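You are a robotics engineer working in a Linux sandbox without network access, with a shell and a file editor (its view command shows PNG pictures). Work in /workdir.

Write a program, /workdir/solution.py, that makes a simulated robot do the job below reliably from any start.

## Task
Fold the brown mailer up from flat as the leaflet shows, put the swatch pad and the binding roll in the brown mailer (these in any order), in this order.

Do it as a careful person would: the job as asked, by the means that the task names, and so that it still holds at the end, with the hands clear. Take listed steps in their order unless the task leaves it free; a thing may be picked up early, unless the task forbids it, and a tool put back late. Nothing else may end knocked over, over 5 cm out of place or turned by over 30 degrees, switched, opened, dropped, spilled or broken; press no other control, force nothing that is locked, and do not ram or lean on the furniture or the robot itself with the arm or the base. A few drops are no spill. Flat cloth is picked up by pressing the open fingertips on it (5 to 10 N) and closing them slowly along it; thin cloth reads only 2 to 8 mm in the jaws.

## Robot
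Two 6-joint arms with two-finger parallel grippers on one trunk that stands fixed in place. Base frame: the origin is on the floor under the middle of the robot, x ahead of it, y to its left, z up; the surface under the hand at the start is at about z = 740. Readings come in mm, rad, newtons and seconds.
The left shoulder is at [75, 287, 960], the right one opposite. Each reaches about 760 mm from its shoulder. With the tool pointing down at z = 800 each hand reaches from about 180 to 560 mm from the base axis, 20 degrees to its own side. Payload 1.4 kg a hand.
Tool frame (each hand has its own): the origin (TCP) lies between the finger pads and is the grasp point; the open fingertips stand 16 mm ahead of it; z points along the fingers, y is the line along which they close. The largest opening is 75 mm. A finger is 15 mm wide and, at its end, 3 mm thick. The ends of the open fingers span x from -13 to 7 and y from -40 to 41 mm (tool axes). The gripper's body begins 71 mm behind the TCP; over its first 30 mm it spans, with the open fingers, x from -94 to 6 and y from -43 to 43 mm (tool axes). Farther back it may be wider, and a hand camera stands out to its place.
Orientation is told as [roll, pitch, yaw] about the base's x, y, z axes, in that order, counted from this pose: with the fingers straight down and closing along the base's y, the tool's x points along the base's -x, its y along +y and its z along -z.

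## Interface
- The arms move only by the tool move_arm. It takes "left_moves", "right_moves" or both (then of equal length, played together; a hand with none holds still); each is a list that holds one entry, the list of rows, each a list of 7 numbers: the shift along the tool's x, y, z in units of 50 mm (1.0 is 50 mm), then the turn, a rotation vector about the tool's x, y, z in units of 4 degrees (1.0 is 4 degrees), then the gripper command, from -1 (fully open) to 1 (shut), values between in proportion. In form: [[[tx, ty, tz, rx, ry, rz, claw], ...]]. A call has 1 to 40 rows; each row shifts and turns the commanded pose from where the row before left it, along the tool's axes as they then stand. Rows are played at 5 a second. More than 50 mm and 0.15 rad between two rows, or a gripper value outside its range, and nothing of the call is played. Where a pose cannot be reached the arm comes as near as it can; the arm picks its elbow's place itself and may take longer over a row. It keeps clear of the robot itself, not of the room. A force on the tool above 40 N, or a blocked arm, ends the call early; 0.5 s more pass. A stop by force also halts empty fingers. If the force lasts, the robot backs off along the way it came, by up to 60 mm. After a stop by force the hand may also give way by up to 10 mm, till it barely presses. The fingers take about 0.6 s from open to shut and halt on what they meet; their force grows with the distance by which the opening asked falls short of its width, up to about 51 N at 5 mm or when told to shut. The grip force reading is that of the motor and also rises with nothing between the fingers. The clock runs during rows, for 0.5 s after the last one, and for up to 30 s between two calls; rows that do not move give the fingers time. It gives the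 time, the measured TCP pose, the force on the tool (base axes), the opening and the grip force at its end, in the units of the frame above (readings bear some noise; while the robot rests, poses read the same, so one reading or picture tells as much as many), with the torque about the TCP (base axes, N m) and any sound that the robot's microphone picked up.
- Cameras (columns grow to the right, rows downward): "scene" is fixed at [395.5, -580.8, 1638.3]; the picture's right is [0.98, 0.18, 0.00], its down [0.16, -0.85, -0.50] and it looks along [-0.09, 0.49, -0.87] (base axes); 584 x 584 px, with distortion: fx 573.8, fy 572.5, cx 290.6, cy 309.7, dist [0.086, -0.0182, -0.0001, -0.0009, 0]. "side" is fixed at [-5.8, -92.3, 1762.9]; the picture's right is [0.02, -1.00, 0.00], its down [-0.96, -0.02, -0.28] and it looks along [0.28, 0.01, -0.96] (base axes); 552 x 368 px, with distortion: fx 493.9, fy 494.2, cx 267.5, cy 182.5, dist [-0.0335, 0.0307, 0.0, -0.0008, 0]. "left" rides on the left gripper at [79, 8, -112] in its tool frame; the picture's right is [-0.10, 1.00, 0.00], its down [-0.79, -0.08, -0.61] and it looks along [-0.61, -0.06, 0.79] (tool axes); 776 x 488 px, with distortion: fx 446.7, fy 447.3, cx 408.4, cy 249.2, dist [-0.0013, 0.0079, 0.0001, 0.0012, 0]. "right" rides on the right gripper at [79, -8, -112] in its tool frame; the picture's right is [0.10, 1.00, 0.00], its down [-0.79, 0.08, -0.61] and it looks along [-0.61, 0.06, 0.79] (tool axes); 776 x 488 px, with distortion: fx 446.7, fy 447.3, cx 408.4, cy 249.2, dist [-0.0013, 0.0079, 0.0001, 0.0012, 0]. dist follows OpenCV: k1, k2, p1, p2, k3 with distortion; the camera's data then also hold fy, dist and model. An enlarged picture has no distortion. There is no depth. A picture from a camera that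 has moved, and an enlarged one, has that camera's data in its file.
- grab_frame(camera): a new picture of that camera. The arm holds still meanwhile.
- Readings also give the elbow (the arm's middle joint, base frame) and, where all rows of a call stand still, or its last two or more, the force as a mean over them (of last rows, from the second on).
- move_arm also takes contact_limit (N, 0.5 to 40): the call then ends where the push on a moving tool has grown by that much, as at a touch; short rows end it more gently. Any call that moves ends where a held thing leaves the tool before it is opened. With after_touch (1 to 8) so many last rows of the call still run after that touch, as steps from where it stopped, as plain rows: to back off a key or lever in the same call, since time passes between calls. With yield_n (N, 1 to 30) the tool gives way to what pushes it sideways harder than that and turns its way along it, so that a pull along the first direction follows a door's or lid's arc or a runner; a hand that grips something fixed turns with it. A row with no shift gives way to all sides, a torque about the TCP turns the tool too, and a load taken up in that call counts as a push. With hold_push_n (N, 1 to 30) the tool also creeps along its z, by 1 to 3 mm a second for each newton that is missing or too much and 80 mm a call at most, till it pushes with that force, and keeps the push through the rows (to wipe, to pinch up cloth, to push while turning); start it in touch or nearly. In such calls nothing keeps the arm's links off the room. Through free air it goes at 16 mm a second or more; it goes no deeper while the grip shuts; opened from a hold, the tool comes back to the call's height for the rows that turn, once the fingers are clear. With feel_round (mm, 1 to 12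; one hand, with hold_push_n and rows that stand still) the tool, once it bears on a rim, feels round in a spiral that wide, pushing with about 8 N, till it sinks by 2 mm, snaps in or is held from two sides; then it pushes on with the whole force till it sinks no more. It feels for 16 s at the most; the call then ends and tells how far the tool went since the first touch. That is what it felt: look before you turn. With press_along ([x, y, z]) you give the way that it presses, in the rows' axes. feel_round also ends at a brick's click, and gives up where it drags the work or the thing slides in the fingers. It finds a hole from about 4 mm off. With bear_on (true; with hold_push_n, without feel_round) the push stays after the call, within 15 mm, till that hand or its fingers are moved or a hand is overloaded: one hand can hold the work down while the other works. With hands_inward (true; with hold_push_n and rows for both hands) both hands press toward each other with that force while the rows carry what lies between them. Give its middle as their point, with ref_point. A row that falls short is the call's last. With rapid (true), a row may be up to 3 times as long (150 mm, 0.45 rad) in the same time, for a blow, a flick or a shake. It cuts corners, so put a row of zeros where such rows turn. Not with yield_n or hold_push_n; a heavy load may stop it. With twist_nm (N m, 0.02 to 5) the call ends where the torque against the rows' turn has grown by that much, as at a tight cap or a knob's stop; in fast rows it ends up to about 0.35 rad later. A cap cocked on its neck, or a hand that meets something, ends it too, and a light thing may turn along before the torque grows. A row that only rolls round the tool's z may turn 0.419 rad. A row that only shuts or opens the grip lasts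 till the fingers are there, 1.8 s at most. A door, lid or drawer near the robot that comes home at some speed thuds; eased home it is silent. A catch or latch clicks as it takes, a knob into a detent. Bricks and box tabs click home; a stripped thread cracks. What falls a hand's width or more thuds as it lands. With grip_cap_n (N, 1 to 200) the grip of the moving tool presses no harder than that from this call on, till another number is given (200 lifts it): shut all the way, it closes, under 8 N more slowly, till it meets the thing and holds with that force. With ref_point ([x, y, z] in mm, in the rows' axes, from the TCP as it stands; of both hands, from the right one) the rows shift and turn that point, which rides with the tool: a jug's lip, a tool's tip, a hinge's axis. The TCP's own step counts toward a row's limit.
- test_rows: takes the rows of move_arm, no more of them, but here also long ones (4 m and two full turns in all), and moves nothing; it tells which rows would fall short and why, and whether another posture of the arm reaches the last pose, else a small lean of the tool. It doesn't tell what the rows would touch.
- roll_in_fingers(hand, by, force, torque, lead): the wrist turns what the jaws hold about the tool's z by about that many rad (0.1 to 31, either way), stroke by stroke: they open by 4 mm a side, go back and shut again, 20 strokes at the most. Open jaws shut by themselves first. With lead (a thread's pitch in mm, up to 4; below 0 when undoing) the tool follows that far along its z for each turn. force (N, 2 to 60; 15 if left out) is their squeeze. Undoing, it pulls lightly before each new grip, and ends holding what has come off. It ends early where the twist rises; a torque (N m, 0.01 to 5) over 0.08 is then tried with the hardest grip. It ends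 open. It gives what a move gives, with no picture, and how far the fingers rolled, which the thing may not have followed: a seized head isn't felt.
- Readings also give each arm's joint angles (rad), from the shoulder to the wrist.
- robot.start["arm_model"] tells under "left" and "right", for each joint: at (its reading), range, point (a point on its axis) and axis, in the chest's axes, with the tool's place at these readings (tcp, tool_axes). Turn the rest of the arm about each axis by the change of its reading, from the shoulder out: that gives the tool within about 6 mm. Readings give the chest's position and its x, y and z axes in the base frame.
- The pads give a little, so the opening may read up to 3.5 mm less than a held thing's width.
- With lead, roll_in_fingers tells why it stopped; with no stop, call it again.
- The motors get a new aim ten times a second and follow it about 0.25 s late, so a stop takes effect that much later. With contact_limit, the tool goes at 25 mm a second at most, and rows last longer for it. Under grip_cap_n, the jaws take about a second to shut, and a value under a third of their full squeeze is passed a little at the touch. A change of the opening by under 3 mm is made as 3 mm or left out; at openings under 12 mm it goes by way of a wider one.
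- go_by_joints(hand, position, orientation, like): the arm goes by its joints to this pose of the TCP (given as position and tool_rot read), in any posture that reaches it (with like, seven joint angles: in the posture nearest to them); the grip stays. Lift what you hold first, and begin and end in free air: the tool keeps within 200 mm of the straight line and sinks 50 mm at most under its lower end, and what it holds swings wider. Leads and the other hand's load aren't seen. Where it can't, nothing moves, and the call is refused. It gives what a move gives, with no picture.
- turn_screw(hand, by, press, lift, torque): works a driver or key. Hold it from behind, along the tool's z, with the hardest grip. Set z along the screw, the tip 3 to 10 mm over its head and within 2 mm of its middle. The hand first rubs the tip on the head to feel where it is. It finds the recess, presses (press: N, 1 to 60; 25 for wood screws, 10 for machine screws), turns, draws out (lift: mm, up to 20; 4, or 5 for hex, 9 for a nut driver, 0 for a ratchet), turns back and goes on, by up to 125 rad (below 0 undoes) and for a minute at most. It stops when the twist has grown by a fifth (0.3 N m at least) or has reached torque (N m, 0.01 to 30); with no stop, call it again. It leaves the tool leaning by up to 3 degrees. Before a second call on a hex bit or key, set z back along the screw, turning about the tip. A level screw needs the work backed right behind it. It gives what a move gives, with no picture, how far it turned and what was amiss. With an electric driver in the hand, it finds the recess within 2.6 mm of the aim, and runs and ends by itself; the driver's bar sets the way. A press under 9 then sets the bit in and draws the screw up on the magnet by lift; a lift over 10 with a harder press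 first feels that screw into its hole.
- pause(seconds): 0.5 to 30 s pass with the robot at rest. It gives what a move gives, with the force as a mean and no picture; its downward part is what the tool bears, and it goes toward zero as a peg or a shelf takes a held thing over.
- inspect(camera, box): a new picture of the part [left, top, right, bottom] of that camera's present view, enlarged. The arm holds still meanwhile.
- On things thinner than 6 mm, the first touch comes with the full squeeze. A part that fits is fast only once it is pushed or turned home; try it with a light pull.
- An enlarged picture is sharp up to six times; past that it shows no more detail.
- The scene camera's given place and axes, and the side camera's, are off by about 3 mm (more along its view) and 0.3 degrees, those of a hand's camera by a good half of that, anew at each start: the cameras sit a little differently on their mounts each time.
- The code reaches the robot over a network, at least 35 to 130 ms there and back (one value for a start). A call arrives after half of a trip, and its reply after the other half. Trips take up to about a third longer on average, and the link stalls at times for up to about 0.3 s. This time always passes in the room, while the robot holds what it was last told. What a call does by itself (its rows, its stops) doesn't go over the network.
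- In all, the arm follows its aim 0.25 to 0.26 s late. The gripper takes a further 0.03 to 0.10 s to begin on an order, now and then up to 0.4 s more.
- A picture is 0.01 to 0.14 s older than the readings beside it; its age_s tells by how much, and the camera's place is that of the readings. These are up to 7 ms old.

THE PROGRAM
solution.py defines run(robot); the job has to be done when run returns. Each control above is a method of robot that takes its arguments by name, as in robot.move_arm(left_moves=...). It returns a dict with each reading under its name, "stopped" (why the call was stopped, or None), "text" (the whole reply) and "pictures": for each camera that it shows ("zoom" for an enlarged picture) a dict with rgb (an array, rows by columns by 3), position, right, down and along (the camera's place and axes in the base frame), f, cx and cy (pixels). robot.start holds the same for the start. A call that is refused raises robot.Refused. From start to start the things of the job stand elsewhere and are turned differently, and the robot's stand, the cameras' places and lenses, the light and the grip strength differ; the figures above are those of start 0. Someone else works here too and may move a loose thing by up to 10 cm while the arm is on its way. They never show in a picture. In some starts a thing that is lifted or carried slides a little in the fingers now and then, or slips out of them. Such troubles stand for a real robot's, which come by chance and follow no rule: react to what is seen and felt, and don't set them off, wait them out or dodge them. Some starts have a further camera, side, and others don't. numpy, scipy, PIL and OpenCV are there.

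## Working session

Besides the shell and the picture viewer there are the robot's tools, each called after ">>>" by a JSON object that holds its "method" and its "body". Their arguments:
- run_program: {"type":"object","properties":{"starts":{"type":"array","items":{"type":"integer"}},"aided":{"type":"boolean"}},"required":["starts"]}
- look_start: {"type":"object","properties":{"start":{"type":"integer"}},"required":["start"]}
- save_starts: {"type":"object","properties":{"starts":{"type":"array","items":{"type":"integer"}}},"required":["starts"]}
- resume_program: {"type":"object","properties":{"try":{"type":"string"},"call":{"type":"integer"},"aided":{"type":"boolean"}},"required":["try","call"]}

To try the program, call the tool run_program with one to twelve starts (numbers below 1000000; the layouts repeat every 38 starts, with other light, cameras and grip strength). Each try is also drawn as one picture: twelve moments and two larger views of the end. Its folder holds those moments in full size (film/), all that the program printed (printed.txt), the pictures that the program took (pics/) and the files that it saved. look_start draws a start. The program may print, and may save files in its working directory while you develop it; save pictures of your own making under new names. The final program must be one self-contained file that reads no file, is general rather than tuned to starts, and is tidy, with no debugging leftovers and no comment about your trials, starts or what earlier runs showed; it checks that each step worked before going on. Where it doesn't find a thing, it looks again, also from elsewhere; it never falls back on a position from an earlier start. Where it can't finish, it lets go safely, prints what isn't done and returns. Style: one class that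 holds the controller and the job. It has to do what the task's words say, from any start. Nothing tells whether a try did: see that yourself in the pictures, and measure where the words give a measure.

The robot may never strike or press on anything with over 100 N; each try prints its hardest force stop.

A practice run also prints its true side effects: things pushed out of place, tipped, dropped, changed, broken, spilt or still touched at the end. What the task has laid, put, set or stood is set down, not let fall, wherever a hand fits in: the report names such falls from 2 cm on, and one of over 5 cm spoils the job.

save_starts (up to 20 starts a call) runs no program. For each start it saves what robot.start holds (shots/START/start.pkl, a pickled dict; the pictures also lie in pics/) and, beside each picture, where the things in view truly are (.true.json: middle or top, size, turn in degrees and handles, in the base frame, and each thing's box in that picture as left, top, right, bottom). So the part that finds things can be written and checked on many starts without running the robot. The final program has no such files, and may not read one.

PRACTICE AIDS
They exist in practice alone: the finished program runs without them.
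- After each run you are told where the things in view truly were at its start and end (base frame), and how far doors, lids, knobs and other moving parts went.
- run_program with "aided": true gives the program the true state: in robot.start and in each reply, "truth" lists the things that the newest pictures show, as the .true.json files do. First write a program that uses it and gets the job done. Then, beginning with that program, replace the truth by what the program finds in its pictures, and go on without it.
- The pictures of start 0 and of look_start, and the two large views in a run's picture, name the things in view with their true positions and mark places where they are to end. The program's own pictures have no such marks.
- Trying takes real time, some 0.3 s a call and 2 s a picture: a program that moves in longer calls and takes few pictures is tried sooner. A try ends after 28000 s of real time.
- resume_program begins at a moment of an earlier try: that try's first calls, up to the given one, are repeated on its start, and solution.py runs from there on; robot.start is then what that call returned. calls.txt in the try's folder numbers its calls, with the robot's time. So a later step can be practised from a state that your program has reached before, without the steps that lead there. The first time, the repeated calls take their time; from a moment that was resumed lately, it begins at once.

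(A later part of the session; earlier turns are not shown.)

```bash
cd /workdir; cat src/d_job.py
```

```text
    # ---- Trying and checking

    def round_lid(self, hand, start, end):
        """The steps that lead a hand from one step to another, clear of a standing lid."""
        def aside(step):
            u, v, z = step.point
            return [self.within_reach(hand, step._replace(point=vec(u - 12 * (u < 20), out, z)))
                    for out in np.arange(v + 60, 280, 60) if u > -60]

        if self.angles.get('back', 0) < 45:
            return [end]
        return [*aside(start), *aside(end)[::-1], end]

    def fly(self, hand, step):
        """Brings an empty hand from anywhere to a step, or as near to it as it reaches."""
        _, axes, mirror = self.frame(hand)
        here = Step(self.tip(hand), axes.T @ self.aim[hand][1] @ mirror)
        self.travel(hand, *self.round_lid(hand, here, self.within_reach(hand, step)))

    def park(self, hand):
        self.travel(hand, self.within_reach(hand, OVERVIEW))

    def review(self, hand, crease=''):
        """Looks at the mailer from where that crease shows best, and parks the hand."""
        walls = [wall for wall in WALL_VIEWS if wall in crease and self.angles.get(wall, 0) > 45]
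        self.park(hand)
        for wall in walls:
            self.travel(hand, self.within_reach(hand, WALL_VIEWS[wall]))
        self.look(hand, *[crease] * bool(crease), anywhere=True)
        if walls:
            self.park(hand)

    def withdraw(self, hand):
        """Lets go, and draws the hand back along its fingers and up."""
        self.holding.pop(hand, None)
        if self.reading[f'{hand}_finger_force'] > 5 and self.width(hand) > 2:
            self.grip(hand, min(self.width(hand) + 14, JAWS), grip_cap_n=200)
        origin, axes, _ = self.frame(hand)
        for back, height in ((45, 70), (25, 120)):
            point = self.tip(hand) - back * self.aim[hand][1][:, 2] @ axes
            with suppress(Trouble):
                self.move(hand, Step(np.maximum(point, (-999, -999, height)), speed=15),
                          grip_cap_n=200)

    def recover(self):
        """Takes both hands out of the work, the one that holds it last."""
        for hand in sorted(HANDS, key=self.holding.__contains__):
            with suppress(Trouble):
                if hand in self.holding or self.tip(hand)[2] < 125 or self.tip(hand)[0] > 0:
                    self.withdraw(hand)
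                self.fly(hand, OVERVIEW)

    def hold(self, hand, name):
        """Pins the mailer's floor to the table, and draws the mailer home if it has wandered."""
        step = HOLDS[name]
        if self.holding.get(hand) == name and self.near_home():
            return
        self.unhold()
        self.travel(hand, Step(step.point + (-30, 10, 85), step.turn, step.opening))
        if self.land(hand, Step(step.point, step.turn)) > 15:
            raise Trouble('the fingers do not come down on the floor of the mailer')
        if not self.near_home():
            self.slide({hand: Step(self.tip(hand), step.turn)}, self.home)
        point, push = self.tip(hand), step.push + 8 * UP
        for _ in range(4):
            self.move(hand, Step(point, push=push, rows=3))
            self.note('hold')
            lacking = -step.push[2] - self.bearing(hand)
            if -8 < lacking < 2:
                break
            push = push - np.clip(lacking, -4, 6) * UP
        self.holding[hand] = name

    def near_home(self):
        return np.linalg.norm((self.pose - self.home) * (1, 1, 3)) < 24

    def unhold(self):
        for hand in list(self.holding):
            origin, axes, _ = self.frame(hand)
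            place, turn = self.aim[hand]
            point = (place + turn @ TIP - origin) @ axes
            self.move(hand, Step(point, rows=4), Step(point + 8 * UP, speed=5),
                      Step(point + (-30, 10, 85)))
            del self.holding[hand]
            self.park(hand)

    def touch_up(self, hand, action, crease, least, hold=None):
        """Folds a crease by an action, unless it is seen to stand at that angle at least."""
        if hold:
            self.hold(OTHER[hand], hold)
        self.review(hand, crease)
        if self.angles[crease] < least:
            action(hand, crease)
            self.review(hand, crease)

    def bend(self, hand, action, crease, least, hold=None):
        self.touch_up(hand, action, crease, least, hold)
        if self.angles[crease] < least:
            raise Trouble(f'the crease of the {crease} panel does not stay folded')

    # ---- Front and back wall

    def crease_wall(self, hand, wall):
        """Breaks a wall's crease: one finger stands by the crease, the other lifts the rim."""
        s, v, lean, height = (1, 115, -7, 55.5) if wall == 'back' else (-1, 65, 0, 58)
        rest = np.radians(max(self.angles.get(wall, 0), 0))
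        span, rim = 7 + height * np.cos(rest), height * np.sin(rest)
        level, gap = np.degrees(np.arctan2(rim, span)) + 2.5, np.hypot(span, rim) + 5.5
        spot, offset, held = vec(s * 57, v, CARD + 2), np.zeros(3), OTHER[hand] in self.holding

        def step(roll, squeeze=0, push=(0, 0), above=0, slid=0):
            turn = tool(-90, -s * roll, lean)
            return Step(spot + offset + (s * slid, 0, 0) - above * turn[:, 2] * (1, 0, 1), turn,
                        gap - squeeze, (-s * push[0], 0, -push[1]),
                        (0, -s * (gap - min(squeeze, 7) - slid) / 2, 16), rows=3)

        def standing():
            return self.tip(hand, (0, -s * self.width(hand) / 2, 16))

        def regulated(down, wanted):
            return down + np.clip(wanted - self.bearing(hand), -5, 5)

        def feel_for_rim(down):
            """Dips the far finger bit by bit till it catches; gives the roll and the opening."""
            catches, stood, enough = [], standing(), 2 + held + min(rim // 2.5, 2)
            for roll in np.arange(level, level - 13, -1.3):
                pinch, stood = step(roll, 17, (0, down)), stood if held else standing()
                self.move(hand, step(roll, 0, (0, down)), pinch, pinch._replace(rows=2),
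                          grip_cap_n=10)
                self.note(f'probe{roll:.1f} {standing()}')
                down -= max(self.bearing(hand) - 26 + self.ease, 0)
                caught = self.width(hand) * (self.width(hand) > pinch.opening + 5
                                             and self.reading[f'{hand}_finger_force'] > 4)
                catches += [caught] * bool(caught)
                if s * (standing() - stood)[0] > 5 + 2 * min(len(catches), 2):
                    return roll, 0
                if len(catches) == enough or 0 < caught < max(catches or [0]) - 1.2:
                    break
            return roll, caught

        self.travel(hand, step(level, above=80))
        self.look(hand)
        spots = cycle((60, 55, 62, 57))
        for _ in range(7):
            self.move(hand, step(level, above=12), step(level)._replace(speed=4),
                      step(level, 0, (0, 10)))
            down = 10 + np.clip(0.8 * (22 - self.ease - self.bearing(hand)), -6, 14)
            self.move(hand, step(level, 0, (0, down)))
            self.note(f'down {level:.0f} {standing()}')
            stood, down = standing(), regulated(down, 22 - self.ease)
            placed = abs(spot - stood)[0] < 2.5 and abs(spot - stood)[1] < 6
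            if placed:
                first, caught = feel_for_rim(down)
                if caught > height:
                    break
                spot[0] = stood[0] - 4 * s if caught else s * next(spots)
            self.move(hand, Step(self.tip(hand), None, self.width(hand) + 3, rows=3),
                      Step(self.tip(hand) + 12 * UP, speed=6))
            offset += 0.8 * (spot - stood) * (1, 1, 0)
            if placed and not held:
                self.move(hand, step(level, above=80))
                self.look(hand)
        else:
            raise Trouble(f'the finger does not catch the rim of the {wall} wall')
        offset[0] -= s * (gap - 7 - caught)
        rolls = np.arange(first, 40, 4.5)
        for count, roll in enumerate([*rolls[:4], *rolls[3:]]):
            lift = step(roll, gap - 42, (6 + s / 2, regulated(down, 26)),
                        slid=gap - 7 - self.width(hand))
            if self.width(hand) < 47 or self.room(hand, [lift]) < 8:
                break
            firm = count > 3 and (held or self.width(hand) < 57)
            self.move(hand, lift, grip_cap_n=27 if firm else min(13 + 1.3 * count, 18))
            self.note(f'roll{roll:.0f} {standing()}')
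            down = -lift.push[2]
        slipped = self.width(hand) < 47 and roll < 37
        self.wait(4)
        self.move(hand, step(roll - 4.5, 0, (0, 6)), step(15, 0, (0, 3)), step(15, above=80))
        self.grip(hand, JAWS, grip_cap_n=200)
        if slipped:
            raise Trouble(f'the rim of the {wall} wall slips off the finger')
        self.angles[wall] = 14

    def crease_front_wall(self):
        if not self.near_home():
            self.place_blank()
        self.touch_up('left', self.crease_wall, 'front', 17)

    def overfold(self, hand, wall, v):
        """Presses a wall on till its ears bear on the blank, and waits till its crease has set."""
        s = 1 if wall == 'back' else -1
        _, axes, mirror = self.frame(hand)
        turn = axes.T @ self.aim[hand][1] @ mirror
        for angle, force in ((136, 6), (142, 8), (146, 10), (149, 12), (149, 12)):
            u, _, z = self.tip(hand)
            if np.degrees(np.arctan2(z, s * u - 64)) > 143:
                break
            radius = np.clip(np.hypot(u - 64 * s, z), 34, 54)
            point = touch([wall], {wall: angle}, (s * (64 + radius), v), turn)
            outward, _, normal = fold({wall: angle})[wall][0].T
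            self.move(hand, Step(point, push=force * normal + s * outward * (44 - radius) / 4,
                                 speed=3, rows=3))
            self.note(f'over{angle}')
        self.wait(15)
        self.angles.update({wall: 88, **{f'{side} {wall} ear': -20 - 8 * s for side in HANDS}})

    def lift_lid(self, hand, wall):
        """Takes the lid's wing between the open fingers and swings the back wall up with it."""
        def under(angle, push=2, out=0, above=0):
            # Wall angle, the tool's yaw, roll and twist.
            yaw, roll, twist = blend(angle, [(10, 57, 68, 10), (35, 44, 76, 25), (50, 32, 75, 38),
                                             (70, 20, 68, 52), (90, 14, 62, 65), (120, 15, 62, 72)])
            turn, shift = fold({wall: angle})[wall]
            return Step(turn @ (183 - out / 2, 142 + out, 0) + shift + above * UP,
                        tool(yaw, roll) @ spin((0, 0, twist)), JAWS, push * turn[:, 2],
                        (5.5, JAWS / 2, -24), 12)

        first = max(self.angles[wall] - 10, 9.5)
        self.travel(hand, under(first, 0, 50, 80))
        above = max(self.land(hand, under(first, 0, 48)) + 3.5, 0)
        self.note(f'land {above:.1f}')
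        self.move(hand, under(first, 0, 48, above)._replace(rows=3), under(first, 0, 0, above))
        self.note('under')
        self.move(hand, *map(under, np.linspace(first + 8, 120, 12)))
        self.note('lift')
        self.wait(4)
        self.move(hand, *(under(angle, 0) for angle in range(110, 50, -10)), under(55, 0, 55))
        self.angles[wall] = 60
        self.travel(hand, self.within_reach(hand, BESIDE_LID))

    @staticmethod
    def behind_back_wall(angle, push=1.5, out=0):
        # Wall angle, the tool's yaw, roll and lean, the spot of the card under the tip.
        *turn, u, v = blend(angle, [(55, 47, 50, 7, 184, 108), (70, 33, 47, 11, 190, 108),
                                    (90, 10, 30, 9, 190, 102), (110, -20, 22, 8, 150, 80),
                                    (125, -55, 22, 10, 112, 62), (132, -70, 22, 10, 108, 60)])
        turn, normal = tool(*turn), fold({'back': angle})['back'][0][:, 2]
        point = touch(['back', 'lid', 'left wing'], {'back': angle}, (u, v), turn)
        return Step(point + (0, out, 0), turn, 0, push * normal, speed=12)

    def push_back_wall(self, hand, last):
        """Gets behind the lid from the side, and pushes the back wall up by it."""
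        behind, first = self.behind_back_wall, min(self.angles['back'] - 6, 72)
        self.travel(hand, self.within_reach(hand, BESIDE_LID), behind(first, 0, 48))
        self.move(hand, behind(first, 0),
                  *map(behind, np.linspace(first + 5, last, int(last - first) // 5)))

    def leave_back_wall(self, hand, first):
        self.move(hand, *(self.behind_back_wall(angle, 0) for angle in range(first, 70, -5)),
                  self.behind_back_wall(75, 0, 62))
        self.travel(hand, self.within_reach(hand, BESIDE_LID))

    def raise_back_wall(self, hand, wall):
        self.push_back_wall(hand, 132)
        self.overfold(hand, wall, 60)
        self.leave_back_wall(hand, 140)
        self.park(hand)
        self.unhold()

    def square_back_wall(self, hand, wall):
        """Pushes the back wall upright again, so that its ears sink below the sides' tops."""
        self.push_back_wall(hand, 92)
        self.follow(hand, *[[self.behind_back_wall(96)]] * 3)
        self.wait(8)
        self.leave_back_wall(hand, 90)
        self.angles[wall] = 85

    @staticmethod
    def behind_front_wall(angle, push=5):
        turn, normal = tool(-90, -20, 31), fold({'front': angle})['front'][0][:, 2]
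        return Step(touch(['front'], {'front': angle}, (-108, 67), turn), turn, 0, push * normal,
                    speed=10)

    def leave_front_wall(self, hand, first):
        """Lets the front wall spring back slowly, and takes the hand away."""
        steps = [self.behind_front_wall(angle, 0) for angle in range(first, 69, -10)]
        self.move(hand, *steps, self.within_reach(hand, Step((-95, 90, 100), steps[0].turn)))

    def lift_front_wall(self, hand, wall):
        """Slides one of the open fingertips under the front wall's rim and swings the wall up."""
        def tip_at(u, z, push=(0, 0, 0), **more):
            return Step(vec(u, 67, z), tool(-78, -35, 34), JAWS, vec(*push), (0, -JAWS / 2, 16),
                        10, **more)

        def under(angle, push=5):
            u, z = blend(angle, [(10, -116, low), (20, -111, low + 5), (35, -103, 23), (52, -91, 35),
                                 (70, -79, 41), (90, -64, 44), (105, -53, 42)])
            return tip_at(u, z, push * fold({wall: max(angle, 45)})[wall][0][:, 2])

        self.travel(hand, tip_at(-130, 90))
        low = max(self.land(hand, tip_at(-134, 0)), -1) + 3
        self.note(f'land {low:.1f}')
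        self.move(hand, tip_at(-134, low + 5, rows=3), tip_at(-122, low + 1)._replace(speed=4),
                  under(10, 2)._replace(rows=3))
        self.note('under')
        self.follow(hand, *([under(angle) for angle in range(last - 15, last + 1, 5)]
                            for last in (25, 45, 65, 85, 105)))
        self.wait(4)
        self.move(hand, *(under(angle, 0) for angle in range(100, 49, -10)), tip_at(-112, 50),
                  tip_at(-112, 90))
        self.angles[wall] = 60

    def get_behind_front_wall(self, hand):
        step = self.behind_front_wall(min(self.angles['front'] - 10, 62), 0)
        self.travel(hand, self.within_reach(hand, Step((-95, 90, 100), step.turn, 0)))
        self.move(hand, drawn_back(step, 0, 25), step)

    def raise_front_wall(self, hand, wall):
        self.get_behind_front_wall(hand)
        self.follow(hand, *([self.behind_front_wall(last - back) for back in (15, 10, 5, 0)]
                            for last in (80, 100, 115, 130)))
        self.overfold(hand, wall, 67)
        self.leave_front_wall(hand, 140)

    def square_front_wall(self, hand, wall):
        """Pushes the front wall upright again, so that its ears sink below the sides' tops."""
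        self.get_behind_front_wall(hand)
        self.follow(hand, [self.behind_front_wall(80, 0), self.behind_front_wall(97, 3)],
                    *[[self.behind_front_wall(97, 3)]] * 2)
        self.wait(8)
        self.leave_front_wall(hand, 90)
        self.angles[wall] = 85

    def square(self, wall, least):
        action = self.square_back_wall if wall == 'back' else self.square_front_wall
        self.mend('left', action, wall, least, 'left side')

    # ---- Ears

    def turn_ear_in(self, hand, wall, hold):
        if self.angles[wall] < 78:
            self.square(wall, 78)
        self.bend(hand, self.fold_ear, f'{hand} {wall} ear', 70, hold)

    def fold_ear(self, hand, name):
        wall = name.split()[1]
        ear, s, table = f'left {wall} ear', 1 if wall == 'back' else -1, EAR_PATHS[hand, wall]

        def on_ear(angle, push=3):
            *turn, along, up = blend(angle, table)
            turn, angles = tool(*turn), {wall: self.angles[wall], ear: angle}
            return Step(touch([ear], angles, (s * (64 + up), 100 + along), turn), turn, 0,
                        push * fold(angles)[ear][0][:, 2], speed=10)

        first = np.clip(self.angles[name] - 16, -52, table[0][0])
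        self.travel(hand, drawn_back(on_ear(first, 0), *((95, 25) if wall == 'back' else (35, 60))))
        if wall == 'back':
            self.look(hand)
        self.move(hand, drawn_back(on_ear(first, 0), 30, 10), on_ear(first, 0))
        self.note('behind')
        self.follow(hand, *([on_ear(last - 12), on_ear(last)] for last in range(-12, 140, 24)),
                    [on_ear(146)], [on_ear(153)], [on_ear(155)])
        self.wait(12)
        self.note('held')
        end = on_ear(72, 0)
        self.move(hand, *(on_ear(angle, 0) for angle in (145, 130, 115, 100, 85)), end,
                  drawn_back(end, 50, 10), self.within_reach(hand, drawn_back(end, 75, 35)))
        self.angles[name] = 90

    # ---- Side walls

    def side_step(self, hand, v, z, roll, opening, finger=0, push=(0, 0), shift=0, least=20, **more):
        """A step across a side wall, with the least lean toward the robot that the reach allows."""
        for lean in range(least, 52, 3):
            u = -15 + (lean - 14) / 2
            if self.room(hand, [Step((u, *spot), tool(0, 0, lean))
                                for spot in ((92, 66), (92, 10), (66, 66))]) > 15:
                break
        return Step(vec(u + shift, v, z + 5.5 * np.sin(np.radians(lean))), tool(0, roll, lean),
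                    opening, vec(0, *push), (0, finger * opening / 2, 16), **more)

    def raise_side(self, hand, outer):
        """Bends a side up off the table by its rim, gets a finger under it and swings it up."""
        def step(v, z, roll, *push, **more):
            return self.side_step(hand, v, z, roll, JAWS, 1, push or (0, 0), least=14, **more)

        self.travel(hand, step(225, 90, 12))
        self.look(hand)
        table = max(self.land(hand, step(236, 0, 12)), -3)
        self.move(hand, step(236, table, 12, 0, -6))
        for _ in range(4):
            self.move(hand, step(225, table, 12, -11, -7, speed=2, rows=3))
            self.note(f'rim {table:.1f}')
            if abs(self.bearing(hand) - 7) < 3:
                break
            table += (self.bearing(hand) - 7) / 5
        low = self.tip(hand)[2]
        for z in (4, 12, 22, 31, 38, 43, 47, 50, 53, 56):
            self.move(hand, step(163 + np.sqrt(62 ** 2 - z ** 2), table + z, 12,
                                 -max(9 - z / 16, 6.5), 0, rows=2))
            self.note(f'lift{z}')
            if self.tip(hand)[2] > low + 45.5:
                break
        self.wait(4)
        self.note('held')
        self.move(hand, step(222, 42, 20, speed=8), step(245, 35, 38, speed=10))
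        self.note('free')
        table = self.level[hand] = self.land(hand, step(240, 0, 38))
        self.move(hand, step(238, table + 4, 38, rows=3), step(214, table + 4, 38, -2, 0, speed=4))
        self.note(f'under {table:.1f}')
        if self.tip(hand, (0, JAWS / 2, 16))[1] > 219:
            self.move(hand, step(238, table + 5, 38, speed=6))
            raise Trouble('the finger does not get under the side')
        self.move(hand, *(step(v, table + z, 38, speed=8)
                          for v, z in ((211, 14), (195, 33), (176, 58), (143, 73), (104, 78))))
        self.note('up')
        self.wait(5)
        self.move(hand, step(150, 78, 38, speed=12), step(215, 60, 38, speed=14), step(235, 95, 38))
        self.angles.update({outer: 44, f'{hand} top': 10, f'{hand} inner': 4})

    def trace(self, hand, finger, *path):
        """Leads a fingertip across a side: each entry is its v and z, roll, opening and push."""
        for v, z, roll, opening, *push in path:
            self.move(hand, self.side_step(hand, v, z, roll, opening, finger, push, speed=7, rows=3))
            self.note(f'{v},{z:.0f}')

    def crease_top(self, hand):
        """Pushes a side upright, feels up it for its narrow top strip and presses that over."""
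        step = partial(self.side_step, hand)
        self.travel(hand, step(230, 92, 40, 13, 1))
        self.move(hand, step(205, 55, 45, 13, -1))
        self.trace(hand, -1, (160, 50, 42, 13, -1, 0), (128, 56, 36, 13, -2, 0))
        for z in np.arange(61, 71, 3) + self.level[hand]:
            self.trace(hand, -1, (108, z, 20, 13, -1, 0), (103, z, 15, 13, -8, -5))
            if self.tip(hand)[1] < 98:
                break
            self.trace(hand, -1, (100, z - 3, 10, 13, -7, -14), (98, z - 5, 5, 13, -4, -18))
            self.wait(4)
            self.note('held')
        self.trace(hand, -1, (110, 76, 15, 13, 0, 0), (175, 85, 25, 13, 0, 0))

    def roll_side(self, hand):
        """Pushes a side upright between the open fingertips and rolls its inner wall over."""
        step = partial(self.side_step, hand)
        self.move(hand, step(185, 115, 45, self.opening[hand], -1), step(175, 66, 50, 66, -1, rows=4))
        self.trace(hand, -1, (150, 66, 50, 66, 0, 0), (122, 74, 50, 64, -1, 0),
                   (104, 77, 50, 57, -2, 0), (86, 76, 46, 50, -3, 0), (68, 70, 34, 45, -4, -1),
                   (67, 59, 22, 43, -3, -4), (69, 43, 12, 37, -2, -4), (73, 30, 0, 33, -1, -2),
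                   (85, 23, 0, 22, 0, 0))

    def pinch_side(self, hand):
        """Squeezes a side shut and draws its inner wall down, so that the tabs enter the slots."""
        for z in (18, 13, 11):
            self.move(hand, Step(self.tip(hand), push=-8 * UP, rows=2))
            self.grip(hand, 0, grip_cap_n=200)
            self.wait(1)
            self.note('pinch')
            if self.width(hand) < 11:
                break
            self.move(hand, Step(self.tip(hand), rows=2))
            self.grip(hand, self.width(hand) + 11)
            self.move(hand, self.side_step(hand, 99, z, 0, self.opening[hand], speed=5, rows=2))
        if not 6 < self.width(hand) < 11:
            raise Trouble('the side is not between the fingers')
        clicks = self.clicks
        self.move(hand, Step(self.tip(hand), rows=2))
        self.grip(hand, 13)
        self.grip(hand, 6.5, grip_cap_n=26)
        self.note('regrip')
        for cap in (26, 22, 19, 17, 15, 13):
            if self.clicks >= clicks + 2 or self.tip(hand)[2] < 13:
                break
            self.move(hand, Step(self.tip(hand), push=-28 * UP, rows=3), grip_cap_n=cap)
            self.note(f'slide{cap}')
        self.move(hand, Step(self.tip(hand), rows=3))
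        self.grip(hand, 26, grip_cap_n=200)
        self.move(hand, self.side_step(hand, 100, 78, 0, 26))

    def press_side(self, hand, shift):
        step = partial(self.side_step, hand, shift=shift)
        self.move(hand, step(100, 78, 0, 0, rows=4))
        self.land(hand, step(99, 62, 0, 0))
        for force in (14, 22):
            self.move(hand, Step(self.tip(hand), push=-force * UP, rows=3))
            self.note(f'press{force}')
        self.move(hand, step(99.5, 66, 0, 0, rows=3), step(100, 82, 0, 0))

    def close_side(self, hand):
        """Rolls a side shut and presses it down till both its tabs have clicked home."""
        self.hold(OTHER[hand], f'{hand} side')
        self.review(hand)
        if self.angles.get(f'{hand} inner', 0) < 45:
            self.crease_top(hand)
        if self.clicks < 2:
            self.angles.update({f'{hand} outer': 50, f'{hand} top': 37, f'{hand} inner': 70})
            self.roll_side(hand)
            self.pinch_side(hand)
            self.press_side(hand, 0)
            if self.clicks == 1:
                self.press_side(hand, 25)
            self.move(hand, self.side_step(hand, 130, 130, 10, 0))
            self.park(hand)
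        if self.clicks < 2:
            raise Trouble(f'the tabs of the {hand} side do not click home')
        self.angles.update({f'{hand} {panel}': 90 for panel in ('outer', 'top', 'inner')},
                           front=88, back=88)
        self.review(hand)
```

```bash
cd /workdir; cat src/e_pack.py; cat src/harness.py src/fine.py src/exp.py
```

```text
    # ---- Finding and carrying the things

    def right_step(self, point, yaw, roll, lean, opening, **more):
        """A step of the right hand, for a point and a yaw in the base frame."""
        origin, axes, _ = self.frame('right')
        return Step((point - origin) @ axes, tool(self.pose[2] - yaw, roll, lean), opening, **more)

    def grasp(self, name, pose, lean, twist=0, roll=0, slack=12):
        """The step at which the open fingers of the right hand stand round a thing at a pose."""
        _, width, height = THINGS[name]
        level = TABLE + height / 2 + 1 + CARD * self.in_box(pose) + abs(roll) / 2
        return self.right_step(vec(*pose[:2], level), pose[2] + twist, roll, lean, width + slack,
                               ref=(0, 0, 8))

    def in_box(self, pose):
        u, v, _ = (pose - self.pose) @ spin((0, 0, self.pose[2]))
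        return abs(u) < 50 and abs(v) < 85

    def glance(self, names, centre, far):
        """Notes where the right hand now sees these things; gives the view and the scores."""
        view, scores = self.sight('right', self.shoot('right')), {}
        for name, least in names.items():
            pose, scores[name] = seek_thing(view, name, centre, far)
            self.saw(name, pose, scores[name])
            if scores[name] > least:
                self.things[name] = pose
        return view, scores

    def find_things(self, names, least_views=1):
        """Looks over the table and into the mailer till these things are found; gives the views."""
        stands = [self.right_step(vec(x, self.pose[1] - far, TABLE + 170), yaw, 0, lean, JAWS)
                  for x, far, yaw, lean in LOOKOUTS]
        stands.insert(2 if self.angles else len(stands), BOX_VIEW)
        best, views = dict.fromkeys(names, 0.3), []
        for stand in stands:
            self.fly('right', stand)
            view, scores = self.glance(best, (390, self.pose[1] - 220), 310)
            best = {name: max(best[name], scores[name]) for name in names}
            views.append(view)
            if min(best.values()) > 0.6 and len(views) >= least_views:
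                break
        for name in names:
            if best[name] <= 0.3:
                raise Trouble(f'the {name} is not to be seen')
        return views

    def footprint(self, name):
        return moved(FOOTPRINTS[name], self.things[name])

    def surroundings(self, but=None):
        """Points on all that stands up from the table, but for one thing."""
        card = card_points(self.pose, self.angles)
        return cKDTree(np.vstack(
            [card[card[:, 2] > TABLE + 8], piled(self.berth, (15, 35, 55))]
            + [piled(self.footprint(name), (12, THINGS[name][2])) for name in THINGS if name != but]))

    def strain(self, hand, step, around, pose=None):
        """How near the hand comes to its reach, the chest or anything else, at and over a step."""
        balls, radii = hand_balls(step.opening)
        place, turn = self.target(hand, step, pose)
        room = min(self.margin(hand, place + up * UP, turn) for up in (0, 85))
        chest, flange = chest_gap(place, turn), place - turn @ WRIST_TO_TCP
        outward = (flange - self.shoulder(hand)) * (1, 1, 0)
        centres = np.vstack([place + balls @ turn.T, flange + 25 * outward / np.linalg.norm(outward)])
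        near = around.query(piled(centres, (0, 30, 60, 85)), distance_upper_bound=66)[0]
        gaps = vec(room / 2, chest, (near.reshape(4, -1) - (*radii, WRIST_MOTOR)).min())
        return (np.maximum(16 - gaps, 0) ** 2).sum() + 1000 * (room < 10 or chest < 3)

    def rate_spots(self, name, poses, taken, margin=22):
        """How badly a thing would fit at each pose, between these points and the table's edges."""
        points = np.array([moved(FOOTPRINTS[name][::2], pose) for pose in poses])
        slack = np.minimum(taken.query(points + 12 * UP, distance_upper_bound=margin)[0],
                           inset(self.table, points)).min(1)
        return np.maximum(margin - slack, 0) ** 2

    def free_spots(self, name, wish, needed, *wanted):
        """The poses near a wished place at which a thing is out of the way, each with its cost."""
        poses = lattice((220, 10), (220, 10), (90, 30)) + (*wish[:2], 30)
        poses = poses[(poses[:, 0] > 215) & (poses[:, 2] < 120)
                      & (np.linalg.norm(poses[:, :2] - self.shoulder('right')[:2], axis=1) < 540)]
        costs = (np.linalg.norm(poses[:, :2] - wish[:2], axis=1) / 3
                 + 2.5 * self.rate_spots(name, poses, self.surroundings(name)))
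        for weight, area in zip((4, 0.4), (needed, *wanted)):
            costs += weight * self.rate_spots(name, poses, cKDTree(area + 12 * UP), 16)
        return [(costs[best], poses[best]) for best in costs.argsort()[:250]]

    def box_spots(self, name):
        """Poses for a thing in the mailer, each with its cost; the roll goes in the far half."""
        spots = lattice((6, 6), (50 if name == PAD else 8, 8), (60, 15))
        spots += (-3, 0 if name == PAD else 50, 30)
        poses = spots @ spin((0, 0, self.pose[2])).T + self.pose
        costs = self.rate_spots(name, poses, self.surroundings(name))
        return [(costs[best], poses[best]) for best in costs.argsort()[:150]]

    def plan_carry(self, name, spots):
        """The least awkward way to one of the spots: the hand's lean, its grip and the goal."""
        def strain(*how):
            cost = self.strain('right', self.grasp(name, *how), around)
            return cost if cost < 1000 else np.inf

        around, pose, plans = self.surroundings(name), self.things[name], []
        grips = list(product((0, -180), (0, -12, 12), (21, 13)) if name == PAD
                     else product(range(-60, 121, 15), [0], (21, 13)))
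        for lean in (-21, -12, 0, 12, 21, 29, 36):
            takes = [strain(pose, lean, twist, roll, slack) + 5 * (abs(roll) + 21 - slack)
                     + max(abs(pose[2] + twist - 30) - 80, 0) ** 2 / 4
                     for twist, roll, slack in grips]
            puts = [cost + strain(goal, lean) for cost, goal in spots]
            plans.append((min(takes) + min(puts) + max(lean, -3 * lean), lean,
                          grips[np.argmin(takes)], spots[np.argmin(puts)][1]))
        cost, *plan = min(plans)
        self.note(f'plan {cost:.0f} {plan}')
        if cost == np.inf:
            raise Trouble(f'the {name} is out of reach')
        return plan

    def approach(self, name, find_spots):
        """Brings the open hand over a thing; gives the steps that take and put it, and the goal."""
        for _ in range(4):
            lean, grip, goal = self.plan_carry(name, find_spots())
            believed = self.things[name]
            self.fly('right', drawn_back(self.grasp(name, believed, min(lean, 15), grip[0], 0, 21), 80, 10))
            if self.glance({name: 0.4}, believed, 120)[1][name] <= 0.4:
                self.find_things([name])
                continue
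            change = self.things[name] - believed
            change[2] = (change[2] + 90) % 180 - 90 if name == PAD else 0
            if np.linalg.norm(change) < 15:
                pose = vec(*self.things[name][:2], believed[2] + change[2])
                return self.grasp(name, pose, lean, *grip), self.grasp(name, goal, lean), goal
        raise Trouble(f'the hand does not get over the {name}')

    def check_grip(self, name):
        if not 20 < self.width('right') < THINGS[name][1] + 8:
            raise Trouble(f'the {name} is not between the fingers')

    def set_down(self, step):
        """Lowers what the right hand holds till it stands, lets go and draws the hand away."""
        step = step._replace(opening=None, speed=15)
        higher = self.land('right', step, 34, carrying=True)
        self.note(f'down {higher:.0f}')
        if higher > 27:
            raise Trouble('something is in the way')
        self.grip('right', self.width('right') + 12, grip_cap_n=200)
        self.move('right', drawn_back(step, 0, 40)._replace(speed=10), drawn_back(step, 0, 75))

    def carry(self, name, find_spots, height):
        """Takes a thing, lifts it that high, sets it down at a spot and looks if it lies there."""
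        take, put, goal = self.approach(name, find_spots)
        start, end = (drawn_back(step, 0, height)._replace(opening=0) for step in (take, put))
        there, back = self.round_lid('right', start, end), self.round_lid('right', end, start)
        self.move('right', drawn_back(take, 0, 40), take._replace(speed=8), take)
        self.note('at')
        if self.tip('right', take.ref)[2] > take.point[2] + 9 or self.bearing('right') > 20:
            raise Trouble(f'the fingers have come down on the {name}')
        self.grip('right', 0, grip_cap_n=25)
        self.note('grip')
        self.check_grip(name)
        try:
            self.move('right', start._replace(speed=12), carrying=True)
            self.travel('right', *there, carrying=True)
            self.note('over')
            self.check_grip(name)
            if self.in_box(goal):
                self.look('right')
            self.set_down(put)
        except Trouble:
            if self.opening['right'] == 0 and self.width('right') > 20:
                self.move('right', Step(vec(*self.tip('right')[:2], start.point[2])), carrying=True)
                self.travel('right', *back, carrying=True)
                self.set_down(take)
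            raise
        self.things[name] = goal * (1, 1, name == PAD)
        self.move('right', self.within_reach('right', drawn_back(put, 60, 40)))
        if self.glance({name: 0.3}, goal, 40)[1][name] <= 0.3:
            raise Trouble(f'the {name} is not where it was put')

    def try_carry(self, name, find_spots, height):
        """Carries a thing, or finds it again after a mishap; tells whether it has slipped away."""
        try:
            self.carry(name, find_spots, height)
        except Trouble as trouble:
            self.note(f'TROUBLE {trouble}')
            slipped = self.opening['right'] == 0 and self.width('right') < 20
            self.grip('right', JAWS, grip_cap_n=200)
            self.withdraw('right')
            self.find_things([name])
            return slipped
        return False

    # ---- Making room

    def way_to(self, goal):
        """The poses through which the mailer slides to a goal."""
        length = np.linalg.norm((goal - self.pose) * (1, 1, 3))
        return np.linspace(self.pose, goal, int(length / 15) + 2)[1:]

    def drawback(self, pose):
        """How badly a pose suits the folding, the way there included."""
        x, y, yaw = pose
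        way = np.linspace(self.pose, pose, 4)[1:]
        reach = ((x - 417) / 14) ** 2 + ((y - 130) / 95) ** 4 + ((yaw - 8.5 - y / 70) / 4) ** 2
        clutter = (nearness(HIGH_SWEEP, pose, self.clutter, 15).sum()
                   + sum(nearness(BLANK, each, self.clutter, 8).sum() for each in way))
        overhang = np.maximum(12 - inset(self.table, moved(FOOTING, pose)), 0)
        in_the_way = sum(any(nearness(area, each, self.footprint(name), 9).any() for area, each
                             in zip((BLANK, BLANK, LOW_SWEEP, SIDE_SWEEP), (*way, pose)))
                         for name in THINGS)
        return (reach + clutter / 25 + (overhang ** 2).sum() / 30 + in_the_way
                + np.linalg.norm((pose - self.pose) * (1, 1, 3)) / 300)

    def clear_way(self, needed, *wanted):
        """Moves the things off a needed area, and off a wanted one too if there is room."""
        for name in [*THINGS] * 3:
            def spots():
                return self.free_spots(name, self.things[name], needed, *wanted)

            blocking = cKDTree(needed).query(self.footprint(name))[0].min() < 8
            if blocking and not self.in_box(self.things[name]) and spots()[0][0] < 700:
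                self.try_carry(name, spots, 42)

    def slide(self, steps, goal):
        """Slides the mailer to a pose under the fingertips that stand on it at these steps."""
        pushes, way = {}, self.way_to(goal)
        for hand, step in steps.items():
            course = self.target(hand, step, goal)[0] - self.target(hand, step)[0]
            pushes[hand] = 3 * course @ self.frame(hand)[1] / max(np.linalg.norm(course), 8) - 8 * UP
        for leg in ([self.pose], *np.array_split(way, len(way) // 4 + 1), [goal] * 3, [goal] * 3):
            orders = {hand: [] for hand in steps}
            for pose in leg:
                self.settle(pose)
                for hand, step in steps.items():
                    orders[hand] += self.straight(hand, [step._replace(push=pushes[hand])])
            self.play(orders)
            self.note('slid')
            for hand, step in steps.items():
                pushes[hand] += np.clip(self.bearing(hand) - 20, 0, 8) * UP
                if (self.pose == goal).all():
                    pushes[hand] += np.clip(self.lack(hand, step) * (1, 1, 0), -3, 3)

    def drag(self, goal):
        """Drags the flat blank to a pose with the shut fingers of both hands."""
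        around = self.surroundings()
        options = [Step(vec(*spot, CARD + lean / 10), tool(yaw, 0, lean), 0) for spot in DRAG_SPOTS
                   for yaw in (0, -30, -60, -90) for lean in (10, 22, 34)]

        def awkwardness(hand, step):
            return sum(self.strain(hand, step, around, pose) - step.point[1] / 10 + 500 * (
                inset(self.table, self.frame(hand, pose)[0] + self.frame(hand, pose)[1] @ step.point)
                < 15) for pose in (self.pose, goal))

        steps = {hand: min(options, key=partial(awkwardness, hand)) for hand in HANDS}
        self.note(f'drag {goal} {[(s.point, round(awkwardness(h, s))) for h, s in steps.items()]}')
        self.play({hand: self.swing(hand, drawn_back(step, 0, 75)) for hand, step in steps.items()})
        steps = {hand: drawn_back(step, 0, self.land(hand, step)) for hand, step in steps.items()}
        self.slide(steps, goal)
        self.play({hand: self.straight(hand, [step._replace(push=-5 * UP, rows=2),
                                              drawn_back(step, 0, 12)._replace(speed=6),
                                              drawn_back(step, 0, 80)])
                   for hand, step in steps.items()})
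        self.play({hand: self.swing(hand, self.within_reach(hand, OVERVIEW)) for hand in HANDS})
        self.look('left', anywhere=True)

    def make_room(self):
        """Learns where everything is, and brings the blank to where both hands can fold it."""
        views = self.survey()
        self.park('left')
        views += self.find_things(THINGS, 3)
        self.table, self.clutter, self.berth = map_table(
            views, np.vstack([moved(BLANK.data, self.pose), *map(self.footprint, THINGS)]))

    def place_blank(self):
        for attempt in range(5):
            goal = min(lattice((21, 7), (120, 10), (5, 2.5)) + (410, 135, 10.5), key=self.drawback)
            self.note(f'pose {self.pose} {self.drawback(self.pose):.1f} goal {goal} {self.drawback(goal):.1f}')
            if self.drawback(self.pose) < self.drawback(goal) + 1.2 + attempt:
                self.home = self.pose
                self.clear_way(moved(LOW_SWEEP.data, self.pose), moved(SIDE_SWEEP.data, self.pose))
                return self.park('right')
            way = [moved(BLANK.data, pose) for pose in self.way_to(goal)]
            self.clear_way(np.vstack([*way, moved(LOW_SWEEP.data, goal)]),
                           moved(SIDE_SWEEP.data, goal))
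            self.drag(goal)
        raise Trouble('the blank does not follow the fingers')

    # ---- The job

    def clear_right_side(self):
        self.hold('left', 'right side')
        self.find_things(THINGS)
        self.clear_way(moved(SIDE_SWEEP.data, self.pose), moved(PACKING_ROOM, self.packing_pose()))
        self.fly('right', OVERVIEW)

    def packing_pose(self):
        return np.minimum(self.pose, (432, 115, 90))

    def hand_over(self):
        """Slides the box to where the right hand reaches into it, and takes the left hand away."""
        self.home = self.packing_pose()
        if not self.near_home():
            self.clear_way(moved(PACKING_ROOM, self.home))
            self.fly('right', Step((-70, 330, 150), OVERVIEW.turn))
            self.hold('left', 'packing' if self.in_box(self.things[ROLL]) else 'right side')
        self.unhold()
        self.review('left')
        self.travel('left', self.within_reach('left', Step((-70, 310, 170), OVERVIEW.turn)))
        self.review('right')

    def pack(self, name):
        """Puts a thing in the mailer; from an awkward place, by way of a handier one."""
        def spots():
            handy = self.free_spots(name, self.pose - (60, 230, 0), card_points(self.pose, self.angles))
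            return self.box_spots(name) + [(cost + 400 * 3 ** attempt, pose) for cost, pose in handy]

        for attempt in range(6):
            slipped = self.try_carry(name, spots, 90)
            if self.in_box(self.things[name]) and not (slipped and attempt < 3):
                return
            self.fly('right', OVERVIEW)
            self.review('right')
            self.hand_over()
        raise Trouble(f'the {name} does not get into the mailer')

    def check_contents(self):
        """Looks from above whether both things lie in the mailer, and packs what does not."""
        self.fly('right', BOX_VIEW)
        scores = self.glance(dict.fromkeys(THINGS, 0.3), self.pose, 110)[1]
        for name in THINGS:
            if scores[name] <= 0.3:
                self.find_things([name])
            if not self.in_box(self.things[name]):
                self.pack(name)
        self.fly('right', BOX_VIEW)

    def steps(self):
        bend, mend = partial(partial, self.bend), partial(partial, self.mend)
        return {
            'finding the mailer and the things': self.make_room,
            'placing the blank': self.place_blank,
            'creasing the front wall': self.crease_front_wall,
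            'creasing the back wall': partial(self.touch_up, 'left', self.crease_wall, 'back', 11, 'back'),
            'lifting the lid': bend('left', self.lift_lid, 'back', 45, 'back'),
            'raising the back wall': bend('left', self.raise_back_wall, 'back', 80, 'back'),
            'lifting the front wall': bend('right', self.lift_front_wall, 'front', 40, 'front'),
            'raising the front wall': bend('right', self.raise_front_wall, 'front', 78, 'right ears'),
            **{f'folding the {hand} {wall} ear in': partial(self.turn_ear_in, hand, wall, hold)
               for hand, hold in (('right', 'right ears'), ('left', 'left side'))
               for wall in ('back', 'front')},
            **{f'squaring the {wall} wall': partial(self.square, wall, 84) for wall in ('back', 'front')},
            'raising the left side': bend('left', self.raise_side, 'left outer', 25, 'left side'),
            'locking the left side': partial(self.close_side, 'left'),
            'making room for the right side': self.clear_right_side,
            **{f'checking the {ear}': mend('right', self.fold_ear, ear, 76, 'right side')
               for ear in ('right back ear', 'right front ear')},
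            'raising the right side': bend('right', self.raise_side, 'right outer', 25, 'right side'),
            'locking the right side': partial(self.close_side, 'right'),
            'bringing the box into reach': self.hand_over,
            **{f'packing the {name}': partial(self.pack, name) for name in THINGS},
            'checking the contents': self.check_contents}

    def persist(self, step, attempts=12):
        """Tries a step a few times; after a mishap the hands let go and look afresh."""
        self.clicks = 0
        for attempt in range(attempts):
            try:
                if attempt:
                    self.recover()
                    if self.table is not None:
                        self.review(HANDS[attempt % 2 == 0])
                return step()
            except (Trouble, self.robot.Refused) as trouble:
                self.note(f'TROUBLE {trouble}')
                reason = trouble
        raise Trouble(reason)

    def mend(self, *how):
        """Touches a crease up if that can be done; the job goes on either way."""
        try:
            self.persist(partial(self.touch_up, *how), 2)
        except Trouble:
            self.recover()
            self.review('left')

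    def work(self):
        """Does the job's steps in their order, and tells which are left if one fails."""
        steps = self.steps()
        try:
            for name, step in list(steps.items()):
                self.persist(step)
                del steps[name]
        except Trouble as trouble:
            print(f'Stopped: {trouble}. Not done: {"; ".join(steps)}.')
            self.recover()

    def stages(self):
        return [partial(self.persist, step) for step in self.steps().values()]

    def note(self, text):
        pass

    def saw(self, *a):
        pass
import pickle, glob, builtins, time, traceback, os
np.set_printoptions(precision=1,suppress=True,linewidth=200)
def print(*a):
    with open('notes.txt','a') as f: builtins.print(*a,file=f)
TN={'tuck flap':'tuck','front wall':'front','back wall':'back','lid':'lid'}
for _s in HANDS:
    for _n,_k in [('outer wall','outer'),('wall top','top'),('inner wall','inner'),('front ear','front ear'),('back ear','back ear'),('lid wing','wing')]: TN[f'{_s} {_n}']=f'{_s} {_k}'
MID={'floor':(0,0),'back':(92.9,0),'front':(-92.9,0),'lid':(184.3,0)}
for _s,_k in SIDE.items(): MID.update({_s+' back ear':(91.8,128.4*_k),_s+' front ear':(-91.8,128.4*_k),_s+' inner':(0,196.4*_k),_s+' outer':(0,132.4*_k),_s+' top':(0,164.8*_k),_s+' wing':(186.1,113.4*_k)})
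def short(n): return n if ' ' not in n else n[0].upper()+''.join(w[0] for w in n.split()[1:])
def truth_of(truth):
    C={};an={}
    for t in truth or []:
        if t['name'].startswith('brown') and 'centre' in t:
            n=TN.get(t['name'][13:],'floor');C[n]=t['centre']
            if 'now' in t: an[n]=t['now']
            if n=='floor': fl=t
    return C,an
def plain(x):
    if hasattr(x,'_fields'): return {'__nt':type(x).__name__,'v':[plain(a) for a in x]}
    if isinstance(x,dict): return {k:plain(v) for k,v in x.items()}
    if isinstance(x,(list,tuple)): return type(x)(plain(v) for v in x)
    return x.copy() if isinstance(x,np.ndarray) else x
def unplain(x):
    if isinstance(x,dict): return globals()[x['__nt']](*map(unplain,x['v'])) if '__nt' in x else {k:unplain(v) for k,v in x.items()}
    if isinstance(x,(list,tuple)): return type(x)(unplain(v) for v in x)
    return x
class Spy:
    def __init__(s,robot): s.r=robot;s.start=robot.start;s.angles={};s.C={};s.T={};s.feed(robot.start)
    def feed(s,r):
        for l in r.get('text','').split('\n'):
            if 'leant' in l or 'thud' in l: print(f"   LEANT [{r.get('clock',0):.0f}] {l}")
        if r.get('truth'):
            s.C,an=truth_of(r['truth']);s.angles.update(an);s.T.update({t['name']:t for t in r['truth']})
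        return r
    def pose(s):
        F=fold(s.angles);ks=[k for k in MID if k in s.C and abs((F[k][0]@vec(*MID[k],1.4)+F[k][1])[2]+740-s.C[k][2])<2.5]
        if len(ks)<3: return None
        a=np.array([(F[k][0]@vec(*MID[k],1.4)+F[k][1])[:2] for k in ks]);b=np.array([s.C[k][:2] for k in ks]);a0,b0=a-a.mean(0),b-b.mean(0)
        y=np.degrees(np.arctan2((a0[:,0]*b0[:,1]-a0[:,1]*b0[:,0]).sum(),(a0*b0).sum()))
        return np.r_[b.mean(0)-spin((0,0,y))[:2,:2]@a.mean(0),y]
    def __getattr__(s,n):
        f=getattr(s.r,n);return (lambda **k:s.feed(f(**k))) if callable(f) and n!='Refused' else f
class Dev(MailerJob):
    gauge=None;use_truth=False
    def __init__(s,robot):
        if robot.start['clock']>0: robot.start={**robot.start,**robot.pause(seconds=.5),'pictures':pickle.load(open('/workdir/shots/0/start.pkl','rb'))['pictures']}
        super().__init__(Spy(robot));s.log=[];s.states={};s.hand='left';s.seen={}
    KEEP=('stages','lastpic','robot','reading','log','states','seen')
    def checkpoint(s,i):
        s.states[i]=dict({k:plain(v) for k,v in s.__dict__.items() if k not in s.KEEP and not callable(v)},_spy=(dict(s.robot.angles),dict(s.robot.T)),_clock=s.reading['clock'],_pos=[s.read_pose(h)[0] for h in HANDS])
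        pickle.dump(s.states,open('states.pkl','wb'));print(f'== stage {i} at {s.reading["clock"]:.1f}')
    def restore(s,t0):
        for f in sorted(glob.glob('/workdir/runs/*/states.pkl'))[::-1]:
            S=pickle.load(open(f,'rb'))
            for i,d in sorted(S.items()):
                if abs(d['_clock']-t0)<2.5 and sum(np.linalg.norm(p-s.read_pose(h)[0]) for p,h in zip(d['_pos'],HANDS))<3:
                    s.__dict__.update({k:unplain(v) for k,v in d.items() if k[0]!='_' and k!='use_truth'});s.robot.angles={**d['_spy'][0],**s.robot.angles};s.robot.T={**d['_spy'][1],**s.robot.T}
                    s.home=s.home if s.home.any() else s.pose;s.order={h:Order(*o[:2],s.opening[h]) for h,o in s.order.items()};s.states={k:v for k,v in S.items() if k<i};print('resumed',f,i);return i
        raise SystemExit('no state')
    def picture(s,c):
        s.lastpic=super().picture(c);return s.lastpic
    def shoot(s,hand):
        shot=super().shoot(hand);p=s.lastpic;v=s.sight(hand,shot)
        s.log.append(dict(cam=hand,pic={**p,'rgb':cv2.imencode('.jpg',p['rgb'],[1,96])[1]},tag=f"{s.reading['clock']:.0f}",posture=shot[0],mount=shot[1][:2],view=v[:2],pose=s.pose.copy(),angles=dict(s.angles),tpose=s.tpose(),tangles=dict(s.robot.angles),T=dict(s.robot.T),clock=s.reading['clock'],reading={k:v for k,v in s.reading.items() if k not in('pictures','text','truth')}))
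        return shot
    def tpose(s):
        t=s.robot.pose()
        return t if t is None or s.gauge is None else s.gauged(t)
    def gauged(s,t): return (t-s.gauge[0])@spin((0,0,s.gauge[1][2]-s.gauge[0][2])).T+s.gauge[1]
    def saw(s,name,pose,score):
        t=s.robot.T.get(name);e=''
        if t and s.gauge is not None:
            e=pose-s.gauged(vec(*t['centre'][:2],t.get('yaw',0)));e[2]=(e[2]+90)%180-90 if name==PAD else 0;e=f"err{e.round().astype(int)} z{t['centre'][2]:.0f}"+f" tilt{t.get('tilt')}"*bool(t.get('tilt'))
        print(f'   saw{len(s.log)-1} {name[-4:]} {pose.round().astype(int)} {score:.2f} {e}')
    def play(s,rows,**k):
        assert s.reading['clock']<2500
        s.hand=list(rows)[0];super().play(rows,**k)
    def survey(s):
        t=time.process_time();r=super().survey();tp=s.robot.pose()
        if tp is not None: s.gauge=tp,s.pose.copy()
        print('survey',s.pose,'gauge',None if tp is None else s.pose-tp,'cpu',round(time.process_time()-t));return r
    def note(s,text):
        h=s.hand;_,ax,_=s.frame(h);an=s.robot.angles;tp=s.tpose()
        ch=' '.join(f'{short(k)}={v:.0f}' for k,v in an.items() if abs(v-s.seen.get(k,0))>=1.5);s.seen.update({k:v for k,v in an.items() if abs(v-s.seen.get(k,0))>=1.5})
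        mv='' if tp is None or np.abs((tp-s.pose)/(2.5,2.5,1)).max()<1 else f'M{np.r_[(tp-s.pose)[:2]@spin((0,0,tp[2]))[:2,:2],tp[2]-s.pose[2]].round().astype(int)}'
        if s.robot.C.get('floor',(0,0,0))[2]>743: mv+=f" UP{s.robot.C['floor'][2]-741:.0f}"
        err=(s.true_pose(h)[0]+s.true_pose(h)[1]@TIP-s.aim[h][0]-s.aim[h][1]@TIP)@ax
        f=lambda a:','.join(f'{x:.0f}' for x in a)
        o=vec(*s.reading[HANDS[h=='left']+'_wrist_force'])
        if np.linalg.norm(o)>28 or 8<np.linalg.norm(o)<11: mv+=f' H({f(o)})'
        print(f"[{s.reading['clock']:.0f}] {text}: {h[0]}({f(s.tip(h))}) e({f(err)}) F({f(vec(*s.reading[h+'_wrist_force'])@ax)}) g{s.width(h):.0f}/{s.reading[h+'_finger_force']:.0f} {ch} {mv} {'CLICK'*s.reading['text'].count('click')}".replace('-0,','0,').replace('-0)','0)'))
    def look(s,hand,*creases,**k):
        f=super().look(hand,*creases,**k);s.hand=hand;s.log[-1].update(creases=creases,k=k);tp=s.tpose()
        s.note(f"look{len(s.log)-1} n{len(f.edges.chosen)} a{agreement(*f[:3]):.2f} "+' '.join(f'{short(c)}:{s.angles[c]:.0f}/{s.robot.angles.get(c,0):.0f}' for c in creases))
        return f
def run(robot):
    t0=robot.start['clock'];j=Dev(robot);first=j.restore(t0) if t0>0 else 0
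    try:
        setup(j)
        for i,st in enumerate(j.stages()):
            if first<=i<=LAST: j.checkpoint(i);st()
        j.checkpoint(min(LAST+1,i+1))
    except Exception as e:
        tb=traceback.extract_tb(e.__traceback__);print('EXC',type(e).__name__,str(e)[:200],[f'{t.name}:{t.lineno}' for t in tb[1:]][:6])
        for j.hand in HANDS: j.note('end')
    pickle.dump(plain(j.log),open('log.pkl','wb'))
def use_fine(j):
    def fine(t):
        a=j.robot.angles;h=j.hand;_,ax,m=j.frame(h);R=ax.T@j.true_pose(h)[1]@m
        f=lambda a:','.join(f'{x:.0f}' for x in a)
        print(f"{t}({f(j.tip(h))})r{np.degrees(np.arcsin(-R[1,2])):.0f} F({f(vec(*j.reading[h+'_wrist_force'])@ax)}) g{j.width(h):.0f}/{j.reading[h+'_finger_force']:.0f} "+' '.join(f'{c}{a.get(k,0):.0f}' for c,k in zip(('o','t','i','fe','be','F','B'),(h+' outer',h+' top',h+' inner',h+' front ear',h+' back ear','front','back'))),'CLICK'*j.reading['text'].count('click'))
    j.note=fine
LAST=30
def setup(j):
    pass
```

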